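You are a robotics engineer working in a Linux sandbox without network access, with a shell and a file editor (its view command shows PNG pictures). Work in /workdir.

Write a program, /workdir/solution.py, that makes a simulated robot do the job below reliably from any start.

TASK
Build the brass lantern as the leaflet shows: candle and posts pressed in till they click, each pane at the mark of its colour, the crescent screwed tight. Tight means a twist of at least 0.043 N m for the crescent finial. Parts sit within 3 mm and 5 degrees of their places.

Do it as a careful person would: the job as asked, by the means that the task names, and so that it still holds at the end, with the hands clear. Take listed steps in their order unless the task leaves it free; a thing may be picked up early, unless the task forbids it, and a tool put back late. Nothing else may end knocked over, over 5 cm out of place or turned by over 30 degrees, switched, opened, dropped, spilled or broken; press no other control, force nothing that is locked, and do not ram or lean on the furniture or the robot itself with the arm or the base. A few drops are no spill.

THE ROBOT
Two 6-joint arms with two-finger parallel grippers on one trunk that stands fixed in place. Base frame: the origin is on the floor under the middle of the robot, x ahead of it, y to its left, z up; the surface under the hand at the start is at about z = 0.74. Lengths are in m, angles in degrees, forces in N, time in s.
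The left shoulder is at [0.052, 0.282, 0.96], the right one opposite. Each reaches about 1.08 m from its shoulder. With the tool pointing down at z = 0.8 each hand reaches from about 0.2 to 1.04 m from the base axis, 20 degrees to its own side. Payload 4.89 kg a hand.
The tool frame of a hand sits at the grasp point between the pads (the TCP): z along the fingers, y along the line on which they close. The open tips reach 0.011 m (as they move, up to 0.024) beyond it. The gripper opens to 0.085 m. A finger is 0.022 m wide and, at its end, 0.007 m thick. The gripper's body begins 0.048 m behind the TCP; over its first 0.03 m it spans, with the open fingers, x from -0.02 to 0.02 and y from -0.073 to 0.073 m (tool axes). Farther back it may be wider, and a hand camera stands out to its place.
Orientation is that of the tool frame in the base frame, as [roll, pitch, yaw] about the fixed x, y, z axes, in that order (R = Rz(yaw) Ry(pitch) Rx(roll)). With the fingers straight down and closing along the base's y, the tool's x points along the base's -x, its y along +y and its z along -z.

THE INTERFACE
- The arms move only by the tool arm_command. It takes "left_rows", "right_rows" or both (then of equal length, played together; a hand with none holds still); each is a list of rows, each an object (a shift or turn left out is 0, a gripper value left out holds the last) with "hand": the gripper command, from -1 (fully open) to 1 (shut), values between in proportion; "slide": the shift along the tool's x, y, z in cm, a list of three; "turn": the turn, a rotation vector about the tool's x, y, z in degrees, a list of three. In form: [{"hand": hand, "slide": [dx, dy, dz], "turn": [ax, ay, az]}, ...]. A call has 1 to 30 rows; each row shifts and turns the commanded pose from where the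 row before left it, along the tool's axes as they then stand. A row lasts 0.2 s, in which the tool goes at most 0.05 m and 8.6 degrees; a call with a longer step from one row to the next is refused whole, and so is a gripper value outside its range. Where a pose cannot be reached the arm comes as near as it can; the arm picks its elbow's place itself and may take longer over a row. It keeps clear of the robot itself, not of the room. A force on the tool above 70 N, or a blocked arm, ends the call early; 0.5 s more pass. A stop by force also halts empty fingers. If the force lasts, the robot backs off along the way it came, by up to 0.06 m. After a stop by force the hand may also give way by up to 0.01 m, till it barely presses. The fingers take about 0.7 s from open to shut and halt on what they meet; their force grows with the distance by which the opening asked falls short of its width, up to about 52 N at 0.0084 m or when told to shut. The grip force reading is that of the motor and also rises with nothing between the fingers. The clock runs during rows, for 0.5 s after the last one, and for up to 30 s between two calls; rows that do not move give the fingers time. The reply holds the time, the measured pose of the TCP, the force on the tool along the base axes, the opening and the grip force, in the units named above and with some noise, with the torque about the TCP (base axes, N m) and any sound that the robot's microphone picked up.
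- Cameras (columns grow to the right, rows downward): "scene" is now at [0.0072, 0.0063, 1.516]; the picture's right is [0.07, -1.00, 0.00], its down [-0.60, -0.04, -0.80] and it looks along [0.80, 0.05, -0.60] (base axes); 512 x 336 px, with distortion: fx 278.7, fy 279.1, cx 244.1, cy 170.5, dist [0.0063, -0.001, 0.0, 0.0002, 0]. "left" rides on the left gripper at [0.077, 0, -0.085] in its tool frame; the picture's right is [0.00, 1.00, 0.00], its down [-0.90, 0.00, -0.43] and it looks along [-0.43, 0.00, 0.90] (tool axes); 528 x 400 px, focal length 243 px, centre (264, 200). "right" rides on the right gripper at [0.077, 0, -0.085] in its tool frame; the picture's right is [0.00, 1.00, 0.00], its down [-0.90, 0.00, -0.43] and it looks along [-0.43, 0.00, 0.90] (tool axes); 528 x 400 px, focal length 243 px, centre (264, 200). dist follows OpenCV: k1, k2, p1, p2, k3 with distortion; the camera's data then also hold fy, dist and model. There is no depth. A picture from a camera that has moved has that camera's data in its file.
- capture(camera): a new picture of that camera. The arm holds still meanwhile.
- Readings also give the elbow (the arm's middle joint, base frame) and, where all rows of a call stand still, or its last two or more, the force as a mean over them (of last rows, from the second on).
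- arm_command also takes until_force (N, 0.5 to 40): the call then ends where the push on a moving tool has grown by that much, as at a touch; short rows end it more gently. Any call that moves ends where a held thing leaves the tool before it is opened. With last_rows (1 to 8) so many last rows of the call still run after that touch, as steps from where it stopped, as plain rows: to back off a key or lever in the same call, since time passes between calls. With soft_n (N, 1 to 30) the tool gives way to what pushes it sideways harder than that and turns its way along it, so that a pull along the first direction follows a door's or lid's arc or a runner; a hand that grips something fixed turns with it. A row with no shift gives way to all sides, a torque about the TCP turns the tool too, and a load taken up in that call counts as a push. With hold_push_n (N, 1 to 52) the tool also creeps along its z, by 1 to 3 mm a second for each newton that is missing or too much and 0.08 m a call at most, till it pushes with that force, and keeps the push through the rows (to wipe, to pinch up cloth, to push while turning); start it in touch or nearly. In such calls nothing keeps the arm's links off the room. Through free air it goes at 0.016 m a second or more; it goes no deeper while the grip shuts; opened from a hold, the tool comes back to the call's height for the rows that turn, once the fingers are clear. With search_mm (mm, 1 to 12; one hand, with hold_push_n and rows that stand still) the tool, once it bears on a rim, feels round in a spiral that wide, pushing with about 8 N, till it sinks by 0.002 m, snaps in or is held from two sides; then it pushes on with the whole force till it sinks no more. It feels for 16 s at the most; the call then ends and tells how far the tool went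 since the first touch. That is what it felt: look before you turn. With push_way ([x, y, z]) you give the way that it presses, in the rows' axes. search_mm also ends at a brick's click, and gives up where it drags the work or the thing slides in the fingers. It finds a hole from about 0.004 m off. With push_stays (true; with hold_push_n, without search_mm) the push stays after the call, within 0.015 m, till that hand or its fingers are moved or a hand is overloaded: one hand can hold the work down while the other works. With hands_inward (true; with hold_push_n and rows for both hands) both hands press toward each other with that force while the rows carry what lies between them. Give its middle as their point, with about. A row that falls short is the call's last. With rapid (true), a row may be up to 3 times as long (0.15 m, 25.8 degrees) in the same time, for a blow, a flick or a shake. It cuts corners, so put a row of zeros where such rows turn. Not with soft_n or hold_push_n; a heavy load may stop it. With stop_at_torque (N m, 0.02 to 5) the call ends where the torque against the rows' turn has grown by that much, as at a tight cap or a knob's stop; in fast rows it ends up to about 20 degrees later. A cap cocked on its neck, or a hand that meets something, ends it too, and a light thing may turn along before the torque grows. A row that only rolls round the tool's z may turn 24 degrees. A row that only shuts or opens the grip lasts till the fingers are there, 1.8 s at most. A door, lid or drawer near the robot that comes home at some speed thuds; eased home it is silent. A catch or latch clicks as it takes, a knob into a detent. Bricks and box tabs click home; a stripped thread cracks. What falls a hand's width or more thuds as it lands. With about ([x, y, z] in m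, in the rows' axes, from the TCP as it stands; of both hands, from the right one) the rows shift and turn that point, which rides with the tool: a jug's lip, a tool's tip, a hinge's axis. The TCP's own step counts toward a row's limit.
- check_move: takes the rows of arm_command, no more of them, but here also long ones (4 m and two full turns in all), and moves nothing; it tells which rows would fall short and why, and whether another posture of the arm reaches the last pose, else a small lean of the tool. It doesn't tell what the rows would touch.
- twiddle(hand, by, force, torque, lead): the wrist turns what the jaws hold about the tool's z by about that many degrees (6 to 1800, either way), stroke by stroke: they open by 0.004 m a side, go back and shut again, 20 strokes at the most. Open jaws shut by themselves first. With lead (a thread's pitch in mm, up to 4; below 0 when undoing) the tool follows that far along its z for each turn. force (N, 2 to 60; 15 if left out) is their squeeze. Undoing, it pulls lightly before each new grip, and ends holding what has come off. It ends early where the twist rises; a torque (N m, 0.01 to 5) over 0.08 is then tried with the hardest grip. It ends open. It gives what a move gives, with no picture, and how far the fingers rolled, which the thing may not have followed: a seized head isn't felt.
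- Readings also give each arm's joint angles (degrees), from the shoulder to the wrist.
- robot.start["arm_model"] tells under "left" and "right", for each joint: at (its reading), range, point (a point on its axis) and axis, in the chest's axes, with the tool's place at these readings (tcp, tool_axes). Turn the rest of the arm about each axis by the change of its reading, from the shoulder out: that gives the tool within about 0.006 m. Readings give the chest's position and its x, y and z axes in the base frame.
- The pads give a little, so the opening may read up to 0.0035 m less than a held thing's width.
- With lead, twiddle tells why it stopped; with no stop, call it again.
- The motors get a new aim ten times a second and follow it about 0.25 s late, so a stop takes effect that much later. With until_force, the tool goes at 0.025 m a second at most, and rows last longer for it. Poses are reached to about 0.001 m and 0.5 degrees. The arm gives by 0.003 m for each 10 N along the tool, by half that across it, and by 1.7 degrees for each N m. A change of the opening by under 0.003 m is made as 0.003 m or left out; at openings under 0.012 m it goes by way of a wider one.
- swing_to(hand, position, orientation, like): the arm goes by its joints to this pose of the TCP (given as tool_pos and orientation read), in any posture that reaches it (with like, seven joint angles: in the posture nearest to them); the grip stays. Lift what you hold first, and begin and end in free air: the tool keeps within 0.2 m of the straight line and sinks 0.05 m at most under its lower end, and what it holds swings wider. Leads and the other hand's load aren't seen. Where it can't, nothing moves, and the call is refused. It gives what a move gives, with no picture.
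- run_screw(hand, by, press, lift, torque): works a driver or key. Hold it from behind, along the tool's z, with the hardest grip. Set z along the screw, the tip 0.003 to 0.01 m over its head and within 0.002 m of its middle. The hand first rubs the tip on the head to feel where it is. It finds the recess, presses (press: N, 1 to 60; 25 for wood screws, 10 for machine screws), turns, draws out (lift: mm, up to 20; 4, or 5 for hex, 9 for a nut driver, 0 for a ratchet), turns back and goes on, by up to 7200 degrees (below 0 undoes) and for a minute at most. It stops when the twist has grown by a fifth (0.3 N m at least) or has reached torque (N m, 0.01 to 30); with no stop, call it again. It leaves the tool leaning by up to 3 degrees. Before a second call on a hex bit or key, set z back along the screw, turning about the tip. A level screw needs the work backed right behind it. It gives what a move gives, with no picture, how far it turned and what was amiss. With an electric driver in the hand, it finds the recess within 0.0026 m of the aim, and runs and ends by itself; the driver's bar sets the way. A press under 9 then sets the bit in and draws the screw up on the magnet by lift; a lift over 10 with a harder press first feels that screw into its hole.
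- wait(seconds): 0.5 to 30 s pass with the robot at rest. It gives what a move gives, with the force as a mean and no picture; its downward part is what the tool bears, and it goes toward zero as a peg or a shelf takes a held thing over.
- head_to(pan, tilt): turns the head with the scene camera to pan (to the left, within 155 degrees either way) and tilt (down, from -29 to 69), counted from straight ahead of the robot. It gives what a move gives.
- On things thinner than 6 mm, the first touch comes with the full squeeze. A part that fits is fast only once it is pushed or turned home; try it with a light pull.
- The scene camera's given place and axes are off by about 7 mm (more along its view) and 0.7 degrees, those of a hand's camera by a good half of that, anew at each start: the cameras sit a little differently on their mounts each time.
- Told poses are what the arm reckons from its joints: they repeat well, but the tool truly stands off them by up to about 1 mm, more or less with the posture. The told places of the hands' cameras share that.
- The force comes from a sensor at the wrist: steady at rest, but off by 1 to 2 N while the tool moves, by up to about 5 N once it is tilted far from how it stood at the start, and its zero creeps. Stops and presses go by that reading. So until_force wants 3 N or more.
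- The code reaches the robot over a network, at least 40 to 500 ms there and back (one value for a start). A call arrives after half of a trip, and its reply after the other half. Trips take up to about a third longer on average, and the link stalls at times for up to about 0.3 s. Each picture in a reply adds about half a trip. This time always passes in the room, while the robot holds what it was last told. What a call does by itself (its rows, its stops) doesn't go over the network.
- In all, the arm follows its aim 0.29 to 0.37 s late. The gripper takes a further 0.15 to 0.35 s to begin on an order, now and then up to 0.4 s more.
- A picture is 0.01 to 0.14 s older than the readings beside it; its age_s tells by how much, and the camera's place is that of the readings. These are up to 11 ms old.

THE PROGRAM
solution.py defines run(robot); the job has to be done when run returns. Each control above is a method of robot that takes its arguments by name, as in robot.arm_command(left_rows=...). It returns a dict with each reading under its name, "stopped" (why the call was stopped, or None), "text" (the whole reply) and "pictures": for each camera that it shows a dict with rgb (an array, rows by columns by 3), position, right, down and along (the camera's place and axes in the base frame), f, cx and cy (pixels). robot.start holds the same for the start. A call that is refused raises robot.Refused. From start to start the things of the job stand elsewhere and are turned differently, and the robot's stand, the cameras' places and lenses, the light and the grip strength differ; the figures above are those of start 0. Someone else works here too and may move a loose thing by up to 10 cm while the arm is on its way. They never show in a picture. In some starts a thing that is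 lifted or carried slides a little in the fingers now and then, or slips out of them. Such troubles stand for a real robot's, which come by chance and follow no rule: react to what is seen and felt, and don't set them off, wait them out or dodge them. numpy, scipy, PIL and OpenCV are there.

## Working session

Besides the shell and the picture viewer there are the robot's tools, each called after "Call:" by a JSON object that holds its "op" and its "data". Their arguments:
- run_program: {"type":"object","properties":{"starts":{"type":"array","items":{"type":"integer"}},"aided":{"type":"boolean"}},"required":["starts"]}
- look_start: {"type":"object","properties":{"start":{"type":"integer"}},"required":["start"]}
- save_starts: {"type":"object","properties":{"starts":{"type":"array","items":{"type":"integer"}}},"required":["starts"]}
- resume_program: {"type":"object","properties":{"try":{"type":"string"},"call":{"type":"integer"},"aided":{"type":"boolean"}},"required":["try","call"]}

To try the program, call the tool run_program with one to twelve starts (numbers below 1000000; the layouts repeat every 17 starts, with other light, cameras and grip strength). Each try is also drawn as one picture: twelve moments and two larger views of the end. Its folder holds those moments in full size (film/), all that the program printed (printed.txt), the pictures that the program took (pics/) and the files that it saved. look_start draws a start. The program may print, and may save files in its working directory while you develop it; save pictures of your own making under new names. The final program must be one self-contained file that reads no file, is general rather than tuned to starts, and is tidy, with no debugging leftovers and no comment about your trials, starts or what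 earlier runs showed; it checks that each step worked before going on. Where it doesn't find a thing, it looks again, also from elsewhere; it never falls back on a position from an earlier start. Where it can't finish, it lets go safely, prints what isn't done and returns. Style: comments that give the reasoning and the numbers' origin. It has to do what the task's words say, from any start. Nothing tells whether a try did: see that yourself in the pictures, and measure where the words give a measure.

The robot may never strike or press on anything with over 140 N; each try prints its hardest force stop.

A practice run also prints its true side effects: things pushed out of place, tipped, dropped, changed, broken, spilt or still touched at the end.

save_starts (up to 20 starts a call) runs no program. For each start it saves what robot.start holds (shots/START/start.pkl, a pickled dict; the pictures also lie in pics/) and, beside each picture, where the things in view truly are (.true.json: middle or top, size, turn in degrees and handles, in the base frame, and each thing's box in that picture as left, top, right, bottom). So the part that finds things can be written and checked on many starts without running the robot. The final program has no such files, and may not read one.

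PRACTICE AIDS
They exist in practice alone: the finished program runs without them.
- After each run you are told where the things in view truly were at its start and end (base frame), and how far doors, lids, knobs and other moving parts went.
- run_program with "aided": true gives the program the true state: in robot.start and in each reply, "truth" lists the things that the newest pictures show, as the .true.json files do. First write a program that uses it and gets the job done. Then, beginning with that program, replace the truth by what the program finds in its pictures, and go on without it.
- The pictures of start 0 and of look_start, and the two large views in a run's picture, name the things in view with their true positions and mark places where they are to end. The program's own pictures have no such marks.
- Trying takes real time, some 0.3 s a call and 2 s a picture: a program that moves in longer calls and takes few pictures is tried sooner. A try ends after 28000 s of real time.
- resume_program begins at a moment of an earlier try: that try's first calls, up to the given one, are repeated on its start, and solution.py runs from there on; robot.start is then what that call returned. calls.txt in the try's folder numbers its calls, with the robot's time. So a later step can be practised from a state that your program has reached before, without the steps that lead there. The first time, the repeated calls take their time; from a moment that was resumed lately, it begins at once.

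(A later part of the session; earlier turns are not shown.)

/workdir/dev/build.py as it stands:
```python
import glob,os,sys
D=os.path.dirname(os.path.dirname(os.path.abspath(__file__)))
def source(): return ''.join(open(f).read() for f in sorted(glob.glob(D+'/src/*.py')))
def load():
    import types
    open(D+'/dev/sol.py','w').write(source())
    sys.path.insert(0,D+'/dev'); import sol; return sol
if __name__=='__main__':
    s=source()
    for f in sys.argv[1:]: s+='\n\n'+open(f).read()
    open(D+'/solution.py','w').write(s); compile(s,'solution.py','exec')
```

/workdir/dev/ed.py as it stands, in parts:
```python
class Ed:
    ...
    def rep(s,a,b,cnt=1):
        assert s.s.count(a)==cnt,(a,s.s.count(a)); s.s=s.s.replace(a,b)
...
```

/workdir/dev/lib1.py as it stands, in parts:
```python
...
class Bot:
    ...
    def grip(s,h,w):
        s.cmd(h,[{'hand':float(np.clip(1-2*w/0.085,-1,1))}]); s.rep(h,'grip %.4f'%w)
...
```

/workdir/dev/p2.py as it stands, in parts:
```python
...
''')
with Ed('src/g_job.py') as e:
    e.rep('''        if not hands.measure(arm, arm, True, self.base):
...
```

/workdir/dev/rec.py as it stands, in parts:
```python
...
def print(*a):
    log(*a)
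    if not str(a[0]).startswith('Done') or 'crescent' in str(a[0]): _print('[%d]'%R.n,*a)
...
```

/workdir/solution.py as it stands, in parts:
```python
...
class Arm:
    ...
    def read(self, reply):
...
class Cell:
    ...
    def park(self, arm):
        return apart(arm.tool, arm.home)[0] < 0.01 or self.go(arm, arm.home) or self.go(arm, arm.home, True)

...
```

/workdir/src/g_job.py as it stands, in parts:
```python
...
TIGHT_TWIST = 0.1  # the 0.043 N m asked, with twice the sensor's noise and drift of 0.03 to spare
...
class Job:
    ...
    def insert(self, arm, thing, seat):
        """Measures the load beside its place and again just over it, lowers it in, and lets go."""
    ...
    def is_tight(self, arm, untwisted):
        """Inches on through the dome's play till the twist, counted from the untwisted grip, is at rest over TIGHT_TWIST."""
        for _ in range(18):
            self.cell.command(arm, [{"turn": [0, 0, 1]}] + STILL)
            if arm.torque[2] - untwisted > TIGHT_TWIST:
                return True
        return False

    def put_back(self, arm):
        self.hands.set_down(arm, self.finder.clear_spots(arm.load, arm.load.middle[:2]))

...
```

```bash
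cd /workdir && cat src/e_finder.py
```

```text
# ---------------------------------------------------------------------------------------------
# Finding the things
# ---------------------------------------------------------------------------------------------

# (x, y, heading, tilt, distance) of views that show the right half of the table from several sides.
TOUR = [(0.68, -0.2, 20, -10, 0.42), (0.85, -0.25, -50, 5, 0.42), (0.98, -0.3, 0, 10, 0.38),
        (0.82, -0.25, 10, 0, 0.42), (0.85, -0.15, 55, 15, 0.4), (0.82, -0.1, 100, 0, 0.42)]
SECOND_TOUR = [(0.62, -0.05, 80, -15, 0.42), (0.65, -0.38, 0, -15, 0.42), (0.9, -0.45, -20, 5, 0.38),
               (1.0, -0.3, 35, 15, 0.36), (1.0, -0.05, 20, 15, 0.34), (0.85, -0.1, -30, -5, 0.36)]
# Shares of an outline that lie on edges: a solid in its place has 0.6 to 0.9, a misplaced one mostly under 0.3.
SURE, SUPPORTED = 0.56, 0.45


class Finder:
    def __init__(self, cell):
        self.cell = cell
        self.base, post_rack, pane_rack = Thing("base"), Thing("post rack"), Thing("pane rack")
        self.posts = [Thing("post", hole, post_rack, POST_HOLES) for hole in POST_HOLES]
        self.panes = [Thing("pane", groove, pane_rack, PANE_GROOVES) for groove in PANE_GROOVES]
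        self.loose = {name: Thing(name) for name in ("crown", "dome", "candle", "finial")}
        cell.things = [self.base, post_rack, pane_rack, *self.loose.values(), *self.posts, *self.panes]
        for thing in cell.things:
            thing.doubted = not thing.on
        self.marks = None

    def views_from(self, arm, stations):
        """Pictures from those stations (point, heading, tilt, distance) to which there is a way."""
        views, space = [], Space(self.cell, arm)
        for point, heading, tilt, distance in stations:
            tool = viewpoint(point, heading * arm.side, tilt, distance)
            if not arm.load and space.gap_at([tool], FULL_OPENING) > TIGHT:
                with suppress(NoWay):
                    self.cell.travel(arm, tool, FULL_OPENING)
                    views.append(self.cell.look(arm))
        return views

    def tour(self, stations):
        views = []
        for arm in self.cell.arms:
            if not arm.other.load:
                self.cell.park(arm.other)
            views += self.views_from(arm, [((x, y * arm.side, TABLE), *rest) for x, y, *rest in stations])
        return views

    def known(self):
        return [thing for thing in self.cell.things if not thing.doubted and not (thing.on and thing.on.doubted)]

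    def doubted(self):
        return [thing for thing in self.cell.things if thing.doubted]

    def settle(self, thing, views, spread, alone=False):
        """Fits a thing, alone or with all that stands in it, to the nearest views, and gives the fitted guess."""
        views = sorted(views, key=lambda view: -view.shows(*view.project(thing.middle[None])).sum()
                       + np.linalg.norm(view.camera[:3, 3] - thing.middle))[:7]
        guess = Guess([thing] if alone else self.cell.group(thing), spread)
        things = list(dict.fromkeys(self.known() + self.cell.group(thing.on or thing)))
        fit([guess], views, things, 6, view_spread=[1] * len(views))
        guess.support *= guess.points > 40
        return guess

    def standing(self, part, views):
        """The support for a part in its berth. In a rack it counts double, as brass hardly shows against wood."""
        support = self.settle(part, views, (1.5, 1.5, 1.5, 2, 2, 2)).support
        return support if part.on is self.base else min(2 * support, 1)

    def search(self, thing, views, table_map, enough):
        """Looks for a thing in its berths and all over the table, in each way that it can rest. Unless the best
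        find has enough support the thing stays doubted, but is left there for a closer look."""
        group, trials = self.cell.group(thing), [(0, 0, thing.frame, None)]
        local = [inverse(thing.frame) @ member.frame for member in group]

        def put(frame):
            for member, within in zip(group, local):
                member.frame = frame @ within

        for rest in thing.kind.rests:
            layout = [(member.shape, rest @ within) for member, within in zip(group, local)]
            for score, spot in table_map.search(layout, thing.period if lean_of(rest) < 1 else 360):
                put(spot @ rest)
                support = self.settle(thing, views, (6, 6, 0, 0, 0, 8)).support
                trials.append((score * support ** 2, support, thing.frame, None))
        for thing.on, thing.frame in self.cell.vacant(thing):
            support = self.standing(thing, views)
            trials.append((0.5 * support ** 2 * (support > SUPPORTED), support, thing.frame, thing.on))
        _, support, frame, thing.on = max(trials, key=lambda trial: trial[0])
        thing.doubted = support < enough
        put(frame)

    def looks_round(self, thing, distance=0.33):
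        """Pictures from several sides of the place where a thing is thought to be, by the nearer hand if it can."""
        views, point = [], thing.middle
        for arm in sorted(self.cell.arms, key=lambda arm: arm.side * point[1]):
            if len(views) < 3:
                views += self.views_from(arm, [(point, *slant, distance) for slant in ((-35, 0), (15, 15), (75, 0), (40, 25))])
        return views

    def survey(self):
        """Finds all things, and reads the colours of the marks and panes."""
        cell = self.cell
        views = [cell.view(arm, cell.robot.start) for arm in cell.arms]
        for count, stations in enumerate((TOUR, None, SECOND_TOUR, None) * 2):
            if count == 4:  # someone may have moved a thing between the pictures
                views = []
                for thing in cell.things:
                    thing.doubted = not thing.on
            unclear = self.doubted() or [self.base, self.panes[0].on]
            views += self.tour(stations) if stations else [view for thing in unclear for view in self.looks_round(thing)]
            # Big things first: they show how the cameras sit, which sharpens the map for the small ones.
            for names in (("base",), ("post rack", "pane rack", "crown", "dome"), ("candle", "finial")):
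                table_map = TableMap(views, self.known())
                for thing in self.doubted():
                    if thing.name in names:
                        self.search(thing, views, table_map, SURE if stations else SUPPORTED)
                guesses = [Guess(cell.group(thing), (4, 4, 0, 0, 0, 3)) for thing in self.known() if not thing.on]
                if guesses:
                    fit(guesses, views, self.known(), 6, mount_spread=(3, 0.4))
            if not self.doubted() and self.read_colours(views):
                cell.floor, cell.backdrop, cell.to_edge = TABLE, table_map.backdrop(cell.things), table_map.distance_to_edge()
                across = TableMap.YS[cell.to_edge.any(0)]  # a wall can only stand beyond the table
                cell.left, cell.right = max(cell.left, across.max()), min(cell.right, across.min())
                return
        missing = ", ".join(thing.name for thing in self.doubted())
        raise Trouble(f"not found: {missing}" if missing else "the panes' colours don't match the marks")

    def read_colours(self, views):
        def colour(frame, ys, zs):
            points = carry(frame, [(0, y * MM, z * MM) for y, z in product(ys, zs)])
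            u, v = np.hstack([view.eye.true_hues(view.rgb_at(points, self.cell.things)) for view in views])
            # With wood showing through it, blue glass comes as far as (0.6, 0.3); red begins at (1.2, -0.3).
            return 0 if len(u) < 15 else RED if np.median(u) > 0.9 else BLUE if np.median(v) > -0.2 else GREEN

        marks = [colour(self.base.frame @ turn("z", 30 + 60 * side) @ shift(60.3 * MM), range(-12, 13, 4), [28])
                 for side in range(6)]
        colours = [colour(pane.frame @ turn("z", 90), (-10, 0, 10), range(35, 90, 10)) for pane in self.panes]
        if sorted(marks) != sorted(colours) or not all(marks):
            return False
        self.marks, self.base.shape, self.base.period = marks, base_shape(tuple(marks)), 360
        for pane, stuff in zip(self.panes, colours):
            pane.colour, pane.shape = stuff, pane_shape(stuff)
        return True

    def calibrate(self):
        """Measures how each camera sits on its hand. Near and far views from several sides tell a shift from a turn."""
        for arm in self.cell.arms:
            stations = [(-50, -12, 0.2), (0, -5, 0.33), (30, 20, 0.2), (110, -12, 0.2), (70, 0, 0.28)]
            views = self.views_from(arm, [(self.base.middle, *station) for station in stations])
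            if len(views) > 2 and not self.base.doubted:
                fit([Guess([self.base], (4, 4, 0, 0, 0, 3))], views, self.known(), 8, (3, 0.4), [0.3] * len(views))

    def clear_doubts(self):
        """Finds all doubted things again. With a hand full, the free one may not get to see them all; only the base can't wait."""
        for thing in self.cell.things:
            if thing.doubted:
                try:
                    found = self.find_again(thing)
                finally:
                    self.cell.floor = TABLE
                if not found and (thing is self.base or not any(arm.load for arm in self.cell.arms)):
                    raise Lost(f"the {thing.name} can't be found")

    def find_again(self, thing):
        """Looks for a thing that may have moved or fallen: round where it was, and then all over the table.
        Each tour begins with new pictures, as the thing may have moved on since the last."""
        cell, foot, views = self.cell, thing.frame[:3, 3], []
        before = Guess(cell.group(thing), np.zeros(6))
        for arm in cell.arms:
            if padded(arm.balls())[:, 2].min() < ABOVE_ALL + 0.03 and not arm.load:
                cell.park(arm)
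        for stations in (None, None, TOUR, None, SECOND_TOUR + TOUR, None, TOUR, None):
            cell.floor, enough = ABOVE_ALL, SUPPORTED if views and not stations else SURE
            views = self.tour(stations) if stations else views + self.looks_round(thing)
            if not views:
                continue
            thing.doubted = self.settle(thing, views, (3, 3, 0, 0, 0, 3)).support < SURE + 0.1
            if thing.doubted:
                self.search(thing, views, TableMap(views, self.known()), enough)
                if thing.kind.depth and not thing.on:  # one of the small parts
                    self.choose(thing, [thing.frame] + leaning_poses(thing, views, self.known()), views, foot)
                elif thing.doubted and "rack" in thing.name:
                    self.take_stock(thing, views)
            if thing.kind.side_grip and not (thing.doubted or thing.on) and all(other.kind.side_grip for other in self.doubted()):
                # Nothing tall is astray, so the hand can go low. Only from there does a post's pin look other than its spike.
                cell.floor = TABLE
                near = self.looks_round(thing, 0.17)
                self.choose(thing, [thing.frame], near if len(near) > 1 else near + views, foot)
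                views += near
            if not thing.doubted:
                return True
        before.undo()
        return False

    def take_stock(self, rack, views):
        """If the rack itself is seen where it is thought to be, the parts that aren't seen in it have to be looked for."""
        if self.settle(rack, views, np.zeros(6), alone=True).support > SUPPORTED:
            for part in self.cell.group(rack)[1:]:
                if self.standing(part, views) < SUPPORTED:
                    part.on, part.doubted = None, True

    def choose(self, thing, frames, views, foot):
        """Leaves a loose part in the best fit from some poses, each tried both ways round. A pane looks the same
        both ways; it will have toppled away from where its foot came down."""
        flip, trials = shift(*thing.shape.middle) @ turn("y", 180) @ shift(*-thing.shape.middle), []
        for frame in frames:
            for thing.frame in (frame, frame @ flip):
                guess = self.settle(thing, views, (4, 4, 4, 8, 8, 8))
                likelier = np.linalg.norm(thing.frame[:2, 3] - foot[:2]) < np.linalg.norm(thing.middle[:2] - foot[:2])
                trials.append((guess.merit * (1.06 if likelier else 1), guess.support, thing.frame))
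        _, support, thing.frame = max(trials, key=lambda trial: trial[0])
        thing.doubted, laid = support < SUPPORTED, thing.laid()
        if abs(carry(laid, thing.shape.corners) - carry(thing.frame, thing.shape.corners)).max() < 3 * MM:
            thing.frame = laid

    def clear_spots(self, thing, wanted, movable=(), planned=(), pitch=7):
        """Places on the table for a thing, best first: near the wanted one, and a hand's width from the edge and
        the other things, more from tall ones. The movable things count for less, planned ones as if they were there."""
        xs, ys = np.meshgrid(TableMap.XS, TableMap.YS, indexing="ij")
        cost = 0.25 * np.hypot(xs - wanted[0], ys - wanted[1]) + 1.5 * np.maximum(0.21 - self.cell.to_edge, 0)
        cost[self.cell.to_edge < 0.11] = np.inf
        if thing is self.base:  # an arm can work on the lantern's top up to 0.84 m away, if the other can make room
            cost += 4 * np.maximum(np.hypot(xs - shoulder(1)[0], abs(ys) - shoulder(1)[1]) - 0.84, 0) + 2 * np.maximum(abs(ys) - 0.13, 0)
        else:  # within these bounds a part can be gripped whichever way it comes to lie
            cost += np.maximum(abs(ys) - 0.3, 0) + np.maximum(abs(xs - 0.75) - 0.15, 0)
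        for other in [*self.cell.things, *planned]:
            if not other.on and not self.cell.holder(other) and other is not thing:
                group = self.cell.group(other)
                distance = TableMap.distance_to(group)
                tall = any(member.middle[2] > TABLE + 0.03 for member in group)
                crowding = 2 * np.maximum(0.14 - distance, 0) + tall * np.maximum(0.19 - distance, 0)
                crowding[distance < thing.shape.radius + 0.012] = np.inf
                cost += np.minimum(crowding, 0.11) if other in movable else crowding
        xs, ys, cost = (layer[::pitch, ::pitch].ravel() for layer in (xs, ys, cost))
        return [(xs[k], ys[k]) for k in np.argsort(cost) if np.isfinite(cost[k])]
```

```bash
cd /workdir && cat src/f_hands.py
```

```text
# ---------------------------------------------------------------------------------------------
# Gripping, handing over and setting down
# ---------------------------------------------------------------------------------------------

BACKED = shift(z=-0.055)  # from a grasp to where the fingers are clear of the part
CLEAR = 2.5 * MM  # the least gap on the last, guarded stretch; things are known to about 1 mm
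LIFT = 0.018 + SLIDE + TIGHT  # out of a rack's 18 mm deep groove, even if the part slides in the fingers
LOW = 0.024  # a carry from which a part falls harmlessly, while the fingers would still pass over the base's rim
FLATTEST = 100  # the tool's least angle from pointing up, at a grip
TOUCH = 4  # N; the force reading wanders by up to 2 N while the tool moves


class Grasp:
    """The tool's pose in a part's frame. It is worked out in a frame with z up: the pads close on a point,
    and the fingertips reach past it until their lowest corner is down to a level."""

    def __init__(self, axes, point, level, width, room, upright=np.eye(4)):
        self.width, self.opening = width * MM, (width + 2 * room) * MM
        corner = 11 * MM * abs(axes[2, 0]) + (self.opening / 2 + 7 * MM) * abs(axes[2, 1])
        self.overlap = min((point[2] - level - corner) / -axes[2, 2], 26 * MM)
        self.tool = inverse(upright) @ pose(point, axes[:3, :3]) @ shift(z=self.overlap - tip_reach(self.width))
        self.cost = (180 - lean_of(axes)) / 100 + abs(axes[2, 1])  # the straighter from above, the better


@lru_cache(None)
def top_grasps(kind):
    """The grasps with which a part can be put in."""
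    point, level, width, room, steepest = kind.top_grip
    spins = range(0, 360, 60) if point[1] else range(0, 180, 180 if width < 6 else ROUND)
    tilts = np.linspace(-steepest, steepest, 2 * -(-steepest // 12) + 1)
    return [Grasp(turn("z", spin + flip) @ turn("y", tilt) @ DOWN, carry(turn("z", spin), point) * MM, level * MM, width, room)
            for spin, flip, tilt in product(spins, (0, 180), tilts)]


def side_grasps(thing):
    """Grasps across a part that lies or leans; a pane is taken across its edges, or over one of them by its faces.
    There are deep ones, and shallow ones for when the part lies on something."""
    if not thing.kind.side_grip or thing.period == ROUND and lean_of(thing.frame) < 15:
        return []
    (alongs, width), axis, grasps = thing.kind.side_grip, thing.frame[:3, 2], []
    across = np.cross(UP, axis) / np.hypot(*axis[:2]) if thing.period == ROUND else thing.frame[:3, 0]
    lying = pose(axes=np.c_[axis, across, np.cross(axis, across)])
    rolls = (0, -8, 8, -15, 15, -28, 28) if thing.period == ROUND else (0, 90, 180, 270)
    for along, flip, roll, tilt in product(alongs, (0, 180), rolls, range(-56, 57, 14)):
        axes, point = lying @ turn("z", flip) @ turn("x", roll) @ turn("y", tilt) @ DOWN, carry(thing.frame, [0, 0, along * MM])
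        for level in {max(TABLE + MM, point[2] - depth * MM) for depth in (18, 9, 3.5)} if lean_of(axes) > FLATTEST else ():
            grasps.append(Grasp(axes, point, level, thing.kind.top_grip[2] if roll in (90, 270) else width, 5.5, thing.frame))
            grasps[-1].cost += 0.3 * alongs.index(along) - 20 * grasps[-1].overlap
    return [grasp for grasp in grasps if grasp.overlap > MM]


def share(given, opening, grasp):
    """Whether a second hand can come to a grasp while the first holds the part."""
    first = padded(hand_balls(given, opening))
    return all(gap_between(first, padded(hand_balls(grasp.tool @ shift(z=-back), grasp.opening)), 0.01) > CLEAR
               for back in (0, 0.02))


class Hands:
    def __init__(self, cell, finder):
        self.cell, self.finder = cell, finder

    def picks(self, thing, grasps):
        """The (arm, grasp) pairs that can take a thing where it is, best first."""
        def cost(option):
            arm, tool = option[0], thing.frame @ option[1].tool
            stretch = np.linalg.norm(tool[:3, 3] - shoulder(arm.side))
            return option[1].cost + 0.2 * arm.effort(tool) + 0.6 * stretch + self.cell.whim()

        spaces = {arm: Space(self.cell, arm, spared=[thing]) for arm in self.cell.arms if not arm.load}
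        for arm, grasp in sorted(product(spaces, grasps), key=cost):
            tool, spaces[arm].floor = thing.frame @ grasp.tool, TABLE - CLEAR
            if lean_of(tool) > FLATTEST and spaces[arm].gap_at(
                    [tool, tool @ shift(z=-0.025), tool @ BACKED, shift(z=0.03) @ tool], grasp.opening) > CLEAR:
                yield arm, grasp

    def close_on(self, arm, thing, grasp):
        """Feels its way to a grasp and grips; backs off again unless the jaws then have the thing's width."""
        cell, goal = self.cell, thing.frame @ grasp.tool
        cell.glide(arm, goal @ shift(z=-0.045))
        cell.glide(arm, goal @ shift(z=-0.006), 0.005, until_force=TOUCH) or cell.glide(arm, goal, 0.002, until_force=TOUCH)
        if apart(arm.tool, goal)[0] < 3 * MM:
            cell.jaws(arm, 0)
            if -3.5 * MM < arm.opening - grasp.width < 2 * MM and arm.opening > 2 * MM:  # the pads give
                # They have centred the thing and turned it square to themselves; along them it is where it was.
                x, _, z = carry(inverse(arm.tool), goal[:3, 3])
                thing.frame = arm.tool @ shift(x, 0, z) @ inverse(grasp.tool)
                arm.hold(thing)
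                return True
            cell.jaws(arm, grasp.opening)
        cell.glide(arm, arm.tool @ BACKED, 0.005)
        return False

    def pick(self, arm, thing, grasp, lift=0.03):
        cell, root = self.cell, thing.on or thing
        cell.travel(arm, thing.frame @ grasp.tool @ BACKED, grasp.opening)
        view, guess = cell.look(arm), Guess(cell.group(root), (3, 3, 0, 0, 0, 2))
        fit([guess], [view], cell.things, 9, view_spread=[0.1])
        if root.doubted or (guess.points > 25 and guess.support < SUPPORTED - 0.1):
            guess.undo()
            root.doubted = True
            raise Trouble(f"the {root.name} isn't where it was")
        if not self.close_on(arm, thing, grasp):
            thing.doubted = root.doubted = True
            raise Trouble(f"the grip missed the {thing.name}")
        while root is not thing and lift < LIFT and arm.reaches(shift(z=lift + 4 * MM) @ arm.tool):
            lift += 2 * MM
        cell.glide(arm, shift(z=lift) @ arm.tool, 0.006)

    def drag(self, thing):
        """Draws a low part toward open cloth with the shut fingertips pressed lightly on it, and tells whether it could."""
        cell, skin = self.cell, carry(thing.frame, thing.shape.skin)
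        top = skin[np.argmax(skin[:, 2] - 0.3 * np.linalg.norm((skin - thing.middle)[:, :2], axis=1))]
        room, touches = TableMap.distance_to([other for other in cell.things if other is not thing]), []
        for arm in cell.arms:
            space = Space(cell, arm, spared=[thing])
            space.floor = TABLE - CLEAR
            for tilt, spin in product(range(-60, 61, 15), range(0, 360, 20)):  # when tilted, the fingers touch with an edge
                tool = shift(*top) @ turn("z", spin) @ turn("y", tilt) @ DOWN @ shift(0.011 * np.sign(tilt), 0, -tip_reach(0))
                if not arm.load and top[2] < TABLE + 0.06 and space.gap_at([tool, shift(z=0.03) @ tool], 0) > CLEAR:
                    touches.append((abs(tilt) / 100 + 0.2 * arm.effort(tool) + cell.whim(), space, tool))
        ways = [np.r_[spot - thing.middle[:2], 0] for spot in self.finder.clear_spots(thing, thing.middle[:2])]
        if thing.period == ROUND:  # across its axis it would roll out from under the fingers
            ways = [thing.frame[:3, 2] * [1, 1, 0] * (way @ thing.frame[:3, 2]) for way in ways]
        for way in (way * min(1, 0.1 / np.linalg.norm(way)) for way in ways if np.linalg.norm(way) > 0.04):
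            shifts = [shift(*share * way) for share in np.linspace(0, 1, 9)]
            overlaps = [(room[TableMap.cells(carry(step, skin))] == 0).sum() for step in shifts]
            for _, space, tool in sorted(touches, key=lambda touch: touch[0]) if max(overlaps) == overlaps[0] else ():
                if space.gap_at([step @ tool for step in shifts], 0) > CLEAR:
                    arm, thing.doubted = space.arm, True
                    cell.jaws(arm, 0)
                    cell.travel(arm, shift(z=0.03) @ tool)
                    if cell.glide(arm, shift(z=-0.003) @ tool, 0.003, until_force=TOUCH):
                        cell.glide(arm, shift(*way) @ arm.tool, 0.005, hold_push_n=TOUCH, push_way=(-arm.tool[2, :3]).tolist())
                    cell.glide(arm, shift(z=0.03) @ arm.tool, 0.005)
                    return True
        return False

    def let_go(self, arm, opening):
        """The jaws first open a crack and wait, which catches a part that the pads have set swaying."""
        arm.load = None
        self.cell.command(arm, [jaw_row(min(arm.opening + 4.6 * MM, opening))] + 3 * STILL)
        self.cell.jaws(arm, opening)
        self.cell.glide(arm, arm.tool @ BACKED)

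    def measure(self, arm, reference, rough, lantern=None):
        """Finds how the load sits in the hand from both cameras, in the frame that the reference arm reckons with,
        and tells whether it was made out. The pads centre it and keep it square to themselves. Most often it is
        still as it was gripped; else it has slid, which it can do only downward, or has swung between the pads."""
        cell, thing = self.cell, arm.load
        views, pivot = [cell.look(reference), cell.look(reference.other)], arm.tool @ shift(z=0.012)
        if lantern and lantern.doubted:
            raise Trouble("the base has been moved")
        expected, trials = arm.tool @ (arm.gripped if rough else arm.in_hand), []
        starts = [(0, 0, (1, 1, 0.7, 3, 4, 6) if rough else (0.7, 0.7, 0.7, 0.4, 0.4, 1))]
        if rough:
            starts += [(slide, 0, (2, 1, 3, 3, 6, 6)) for slide in (5, 12, 19)]
            starts += [(0, swing, (3, 1, 3, 3, 6, 6)) for swing in (-10, 10, -20, 20, -32, 32)]
        flat = (1, 0.4, 1, 0.2, 1, 0.1) if arm.opening < 6 * MM else 1  # a flat part lies quite flat on the pads
        for slide, swing, spread in starts:
            thing.frame = shift(z=-slide * MM) @ pivot @ turn("y", swing) @ inverse(pivot) @ expected
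            guess = Guess([thing], np.multiply(spread, flat), pivot)
            others = [Guess(cell.group(lantern), (2, 2, 0, 0, 0, 1))] if lantern else []
            fit([guess] + others, views, cell.things, 8 if rough else 4, view_spread=[0.1, 1.2])
            rise = (thing.frame @ inverse(expected) @ pivot)[2, 3] - pivot[2, 3]
            odds = 1 if not trials else 0.97 if rise < -MM else 0.8
            trials.append((odds * guess.merit, guess.points > 25 and guess.support < SUPPORTED - 0.1, thing.frame))
        _, belied, frame = max(trials, key=lambda trial: trial[0])
        thing.frame = expected if belied else frame
        arm.in_hand = inverse(arm.tool) @ thing.frame
        return not belied

    def meeting(self, giver, thing, given, grasp):
        """A pose of the part at which the hands can meet in a V: low, and over a clear part of the table."""
        taker, one, other = giver.other, given[:3, 2], grasp.tool[:3, 2]
        up, across = -(one + other) / np.linalg.norm(one + other), (one - other) / np.linalg.norm(one - other)
        vee = inverse(pose(thing.shape.middle, np.c_[np.cross(across, up), across, up]))
        spaces = [Space(self.cell, arm, spared=[thing]) for arm in (giver, taker)]
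        spots = [(x, y) for x, y in self.finder.clear_spots(thing, (0.72, 0), pitch=16) if x < 0.9 and abs(y) < 0.3]
        options = product(enumerate(spots), (0.1, 0.14, 0.19, 0.25), (0, -35, 35), (0, -20, 20))

        def cost(option):
            (rank, _), height, yaw, lean = option
            return rank / 150 + height + (abs(yaw) + abs(lean)) / 1000 + 0.3 * self.cell.whim()

        for (_, (x, y)), height, yaw, lean in sorted(options, key=cost):
            frame = shift(x, y, TABLE + height) @ turn("z", yaw) @ turn("y", lean) @ turn("z", 90 - 90 * giver.side) @ vee
            tools = [[tool, tool @ BACKED] for tool in (frame @ given, frame @ grasp.tool)]
            if (all(arm.reaches(tool) for arm, pair in zip((giver, taker), tools) for tool in pair)
                    and all(space.gap_at(pair, 0.06) > 0.02 for space, pair in zip(spaces, tools))):
                return frame
        return None

    def hand_over(self, giver, grasp, frame):
        cell, taker, thing = self.cell, giver.other, giver.load
        cell.travel(giver, frame @ inverse(giver.in_hand))
        cell.travel(taker, thing.frame @ grasp.tool @ BACKED, grasp.opening)
        if not self.measure(giver, taker, rough=True) or not share(inverse(giver.in_hand), giver.opening, grasp):
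            raise Trouble(f"the {thing.name} has shifted in the {giver.name} hand")
        if not self.close_on(taker, thing, grasp):
            raise Trouble(f"the {taker.name} hand missed the {thing.name}")
        self.let_go(giver, giver.opening + 0.016)

    def rack_places(self, arm):
        """The load's two handiest places in its rack from which it can be taken again from above, each with
        a feel to both sides, as a berth has less than 1 mm to spare."""
        thing, places = arm.load, []

        def effort(place):
            return arm.effort(place @ inverse(arm.in_hand))

        for stand, berth in self.cell.vacant(thing):
            tools = [berth @ grasp.tool @ BACKED for grasp in top_grasps(thing.kind)]
            if stand is not self.finder.base and any(either.reaches(tool) for either in self.cell.arms for tool in tools):
                places.append((stand, min((berth @ turn("z", angle) for angle in range(0, 360, thing.period)), key=effort)))
        places.sort(key=lambda place: effort(place[1]))
        return [(stand, place @ shift(y=feel * MM)) for stand, place in places[:2] for feel in (0, 1, -1)]

    def set_down(self, arm, spots):
        """Sets the load in its rack if it has one, else on the first of the spots that is in reach, so that it won't topple."""
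        cell, thing = self.cell, arm.load
        space, weight, opening = Space(cell, arm), 12 if thing.name == "base" else 0, arm.opening + 0.011
        laid = thing.laid(-arm.tool[:3, 2])
        balls = hand_balls(laid @ inverse(arm.in_hand), arm.opening)
        proud = max(TABLE - (balls[:, 2] - balls[:, 3]).min(), 0)  # by how much the fingertips would meet the table first
        places = [(None, shift(*(spot - thing.middle[:2]), proud) @ laid) for spot in spots if proud < 0.02]
        for rack, place in self.rack_places(arm) + places:
            down = place @ inverse(arm.in_hand)
            above = shift(z=0.032 if rack else LOW + 2 * proud) @ down
            if space.gap_at([above], opening, arm.cargo()) > TIGHT and space.gap_at([down, down @ BACKED], opening) > -CLEAR:
                # Low and straight if that is clear, so that a slip does no harm.
                way = line(arm.tool, above, 0.01)
                if Space(cell, arm, beside=arm.other.balls()).gap_at(way, arm.opening, arm.cargo()) > TIGHT - 2 * MM:
                    cell.glide(arm, above, 0.02)
                else:
                    cell.travel(arm, above)
                cell.trim(arm, above, arm.in_hand[:3, 3])
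                cell.glide(arm, shift(z=-0.004 - weight * GIVE_ALONG) @ down, 0.0015, until_force=TOUCH + weight / 2)
                if rack and arm.tool[2, 3] > down[2, 3] + 0.008:  # it stands on the rack's top
                    cell.glide(arm, above, 0.005)
                    continue
                self.let_go(arm, opening)
                thing.on, thing.frame, thing.doubted = rack, place, not weight  # a light part may rock or roll as the jaws open
                return
        raise Trouble(f"there is no place to set the {thing.name} down")
```

```bash
cd /workdir && python - <<'EOF'
import sys; sys.path.insert(0,'dev')
from ed import Ed
with Ed('src/g_job.py') as e:
    e.rep('''"""Inches on through the dome's play till the twist, counted from the untwisted grip, is at rest over TIGHT_TWIST."""''',
          '''"""Inches on through the dome's play. The twist is read at rest, and counted from the reading at the grip."""''')
    e.rep('''        for arm in self.cell.arms:
            with suppress(Trouble):
                if arm.load:
                    self.put_back(arm)
        for arm in self.cell.arms:
            with suppress(Trouble):
                self.cell.park(arm)
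''','''        """Sets down whatever is still held, and takes both hands away from the work."""
        failures = (Trouble, self.cell.robot.Refused)
        for arm in self.cell.arms:
            with suppress(*failures):
                if arm.load:
                    self.put_back(arm)
        for arm in self.cell.arms:
            with suppress(*failures):
                self.cell.park(arm)
''')
EOF
cat dev/rec.py; python dev/build.py dev/rec.py && python -m pyflakes solution.py; cp -r src dev/src_v7; awk 'length>130' solution.py | wc -l; awk 'length>120' solution.py | wc -l
```

```text
# ---- dev only: logging and recording
import pickle,time,traceback,resource
np.set_printoptions(precision=1,suppress=True,linewidth=200)
STOP_AFTER=None
class Rec:
    def __init__(s,robot): s.r=robot; s.start=robot.start; s.Refused=robot.Refused; s.n=0; s.clock=0; s.truth=robot.start.get('truth',[]); s.last=robot.start
    def arm_command(s,**k):
        r=s.r.arm_command(**k); s.n+=1; s.clock=r['clock']; s.last=r
        CALLS.append(dict(n=s.n,k={a:b for a,b in k.items()},r={a:b for a,b in r.items() if a not in('pictures','text','truth')}))
        odd={a:b for a,b in r.items() if not a.startswith(('left_','right_','chest','head','right joints','left joints','stopped')) and a not in('stops so far','text','truth','pictures','clock','taken')}
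        if odd and odd!={'heard':'snap'}: print('ODD',odd)
        if r['stopped'] and 'as much as was asked' not in r['stopped']: log('STOP',r['stopped'][:200])
        return r
    def capture(s,**k):
        r=s.r.capture(**k); s.n+=1; s.truth=r.get('truth',[]); return r
R=None; PICS=[]; CALLS=[]
LOG=open('log.txt','w'); _print=print
def log(*a): _print('[%d %.0fs]'%(R.n,R.clock),*a,file=LOG,flush=True)
def print(*a):
    log(*a)
    if not str(a[0]).startswith('Done') or 'crescent' in str(a[0]): _print('[%d]'%R.n,*a)
def state(cell): return [(t.name,t.colour,t.frame,cell.things.index(t.on) if t.on else None,t.doubted) for t in cell.things]
_view=Cell.view
def view(self,arm,reply):
    v=_view(self,arm,reply)
    PICS.append(dict(n=R.n,h=arm.name,tools={a.name:a.tool for a in self.arms},w={a.name:a.opening for a in self.arms},mount=arm.eye.mount,hue=arm.eye.cloth_hue,state=state(self),truth=R.truth,
        load={a.name:self.things.index(a.load) for a in self.arms if a.load}))
    return v
Cell.view=view
def true_off(t):
    c=[x for x in R.truth if t.name in x['name'] and ('rack' in x['name'])==('rack' in t.name)]
    if not c: return None
    x=min(c,key=lambda x:np.linalg.norm(x['centre']-t.middle)); return ((np.array(x['centre'])-t.middle)*1e3,x['tilt'])
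def mmdeg(a,b): s=step_between(a,b); return np.r_[s[:3]*1e3,np.degrees(s[3:])]
_fit=fit; LAST=[]
def fit(guesses,*a,**k):
    _fit(guesses,*a,**k); LAST.append([(g.things[0].name,g.points,round(float(g.support),2)) for g in guesses])
def wrap(cls,name,before,after):
    f=getattr(cls,name)
    def g(self,*a,**k):
        b=before(self,*a,**k); LAST.clear()
        r=f(self,*a,**k); after(self,b,r,*a,**k); return r
    setattr(cls,name,g)
no=lambda *a,**k:None
wrap(Finder,'search',no,lambda s,b,r,t,*a:log('search',t.name,'NOT FOUND' if t.doubted else t.middle*1e3,[l[0][1:] for l in LAST]))
wrap(Finder,'choose',no,lambda s,b,r,t,*a:log('choose',t.name,'NOT FOUND' if t.doubted else '',t.middle*1e3,'axis',t.frame[:3,2].round(2).tolist(),[l[0][1:] for l in LAST],'truth',true_off(t)))
wrap(Finder,'calibrate',no,lambda s,b,r:log('calib',LAST,[mmdeg(MOUNT,a.eye.mount) for a in s.cell.arms],'base',s.base.middle*1e3,true_off(s.base)))
wrap(Finder,'survey',no,lambda s,b,r:log('survey',LAST[-1],[mmdeg(MOUNT,a.eye.mount) for a in s.cell.arms],s.marks))
wrap(Hands,'pick',lambda s,a,t,g,**k:t.frame,lambda s,b,r,a,t,g,**k:log('pick',t.name,a.name,'tilt %.0f'%(180-lean_of(a.tool)),'w %.1f'%(a.opening*1e3),LAST,'F',a.force))
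wrap(Hands,'measure',lambda s,a,*k,**kk:(a.in_hand,s.finder.base.frame),lambda s,b,r,a,ref,rough,*k:log(' measure',r,'rough' if rough else 'fine',mmdeg(b[0],a.in_hand),'base',mmdeg(b[1],s.finder.base.frame)[[0,1,5]],' '.join('%d/%.2f'%l[0][1:] for l in LAST),LAST[-1][1:],'truth',true_off(a.load)))
TR=[]
_follow=Cell.follow
def follow(self,arm,tools,settle=False,**o):
    r=_follow(self,arm,tools,settle,**o)
    if settle: TR.append((arm.tool,arm.force))
    return r
Cell.follow=follow
def pre(s,a,seated,c): TR.clear(); return a.force,((a.tool@a.in_hand)[:2,3]-(seated@a.in_hand)[:2,3])*1e3 if a.load else 0
wrap(Job,'press',pre,lambda s,b,r,a,seated,c:log(' press',r,'start',b[1],' '.join('(%.1f %.1f %.1f|%.0f %.0f %.0f)'%(*(T[:3,3]-seated[:3,3])*1e3,*(F-b[0])) for T,F in TR)))
wrap(Job,'check',no,lambda s,b,r,t:log(' check',t.name,LAST[:3],'truth',true_off(t)))
wrap(Hands,'close_on',no,lambda s,b,r,a,t,g:log(' close',t.name,r,[(round(c['r'][a.name+'_width']*1e3,1),c['r'][a.name+'_ft_force']) for c in CALLS[-3:]]) if not r or a.other.load else 0)
wrap(Job,'is_tight',no,lambda s,b,r,a:log(' tight',r,a.torque[2],a.tool[2,3]))
wrap(Job,'move',no,lambda s,b,r,t,sp:log('moved',t.name,t.middle*1e3))
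wrap(Job,'push_home',no,lambda s,b,r,t:print('pushed home',t.name))
_done=Job.done
def done(self,step):
    _done(self,step); log('cpu %.0f mem %.0f'%(time.process_time(),resource.getrusage(0).ru_maxrss/1024))
    pickle.dump(dict(n=R.n,state=state(self.cell),marks=self.finder.marks,mounts=[a.eye.mount for a in self.cell.arms],hues=[a.eye.cloth_hue for a in self.cell.arms]),open('state_%s.pkl'%step,'wb'))
    if step==STOP_AFTER: raise SystemExit
Job.done=done
_run=run
def run(robot):
    global R; R=Rec(robot)
    try: _run(R)
    except SystemExit: pass
    except Exception: print(traceback.format_exc())
    pickle.dump(PICS,open('views.pkl','wb')); pickle.dump(CALLS,open('calls.pkl','wb'))
16
66
python3.13: No module named pyflakes
```

```bash
cd /workdir && sed -i "s/wrap(Job,'is_tight',no,lambda s,b,r,a:log(' tight',r,a.torque\[2\],a.tool\[2,3\]))/wrap(Job,'is_tight',no,lambda s,b,r,a,z:log(' tight',r,a.torque[2],z,a.tool[2,3]))/" dev/rec.py && grep -n is_tight dev/rec.py && python dev/build.py dev/rec.py && python -c "
import ast,sys; ast.parse(open('solution.py').read()); print('ok')"; ls dev/src_v7
```

```text
62:wrap(Job,'is_tight',no,lambda s,b,r,a,z:log(' tight',r,a.torque[2],z,a.tool[2,3]))
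ok
a_shapes.py
b_robot.py
c_vision.py
d_cell.py
e_finder.py
f_hands.py
g_job.py
```

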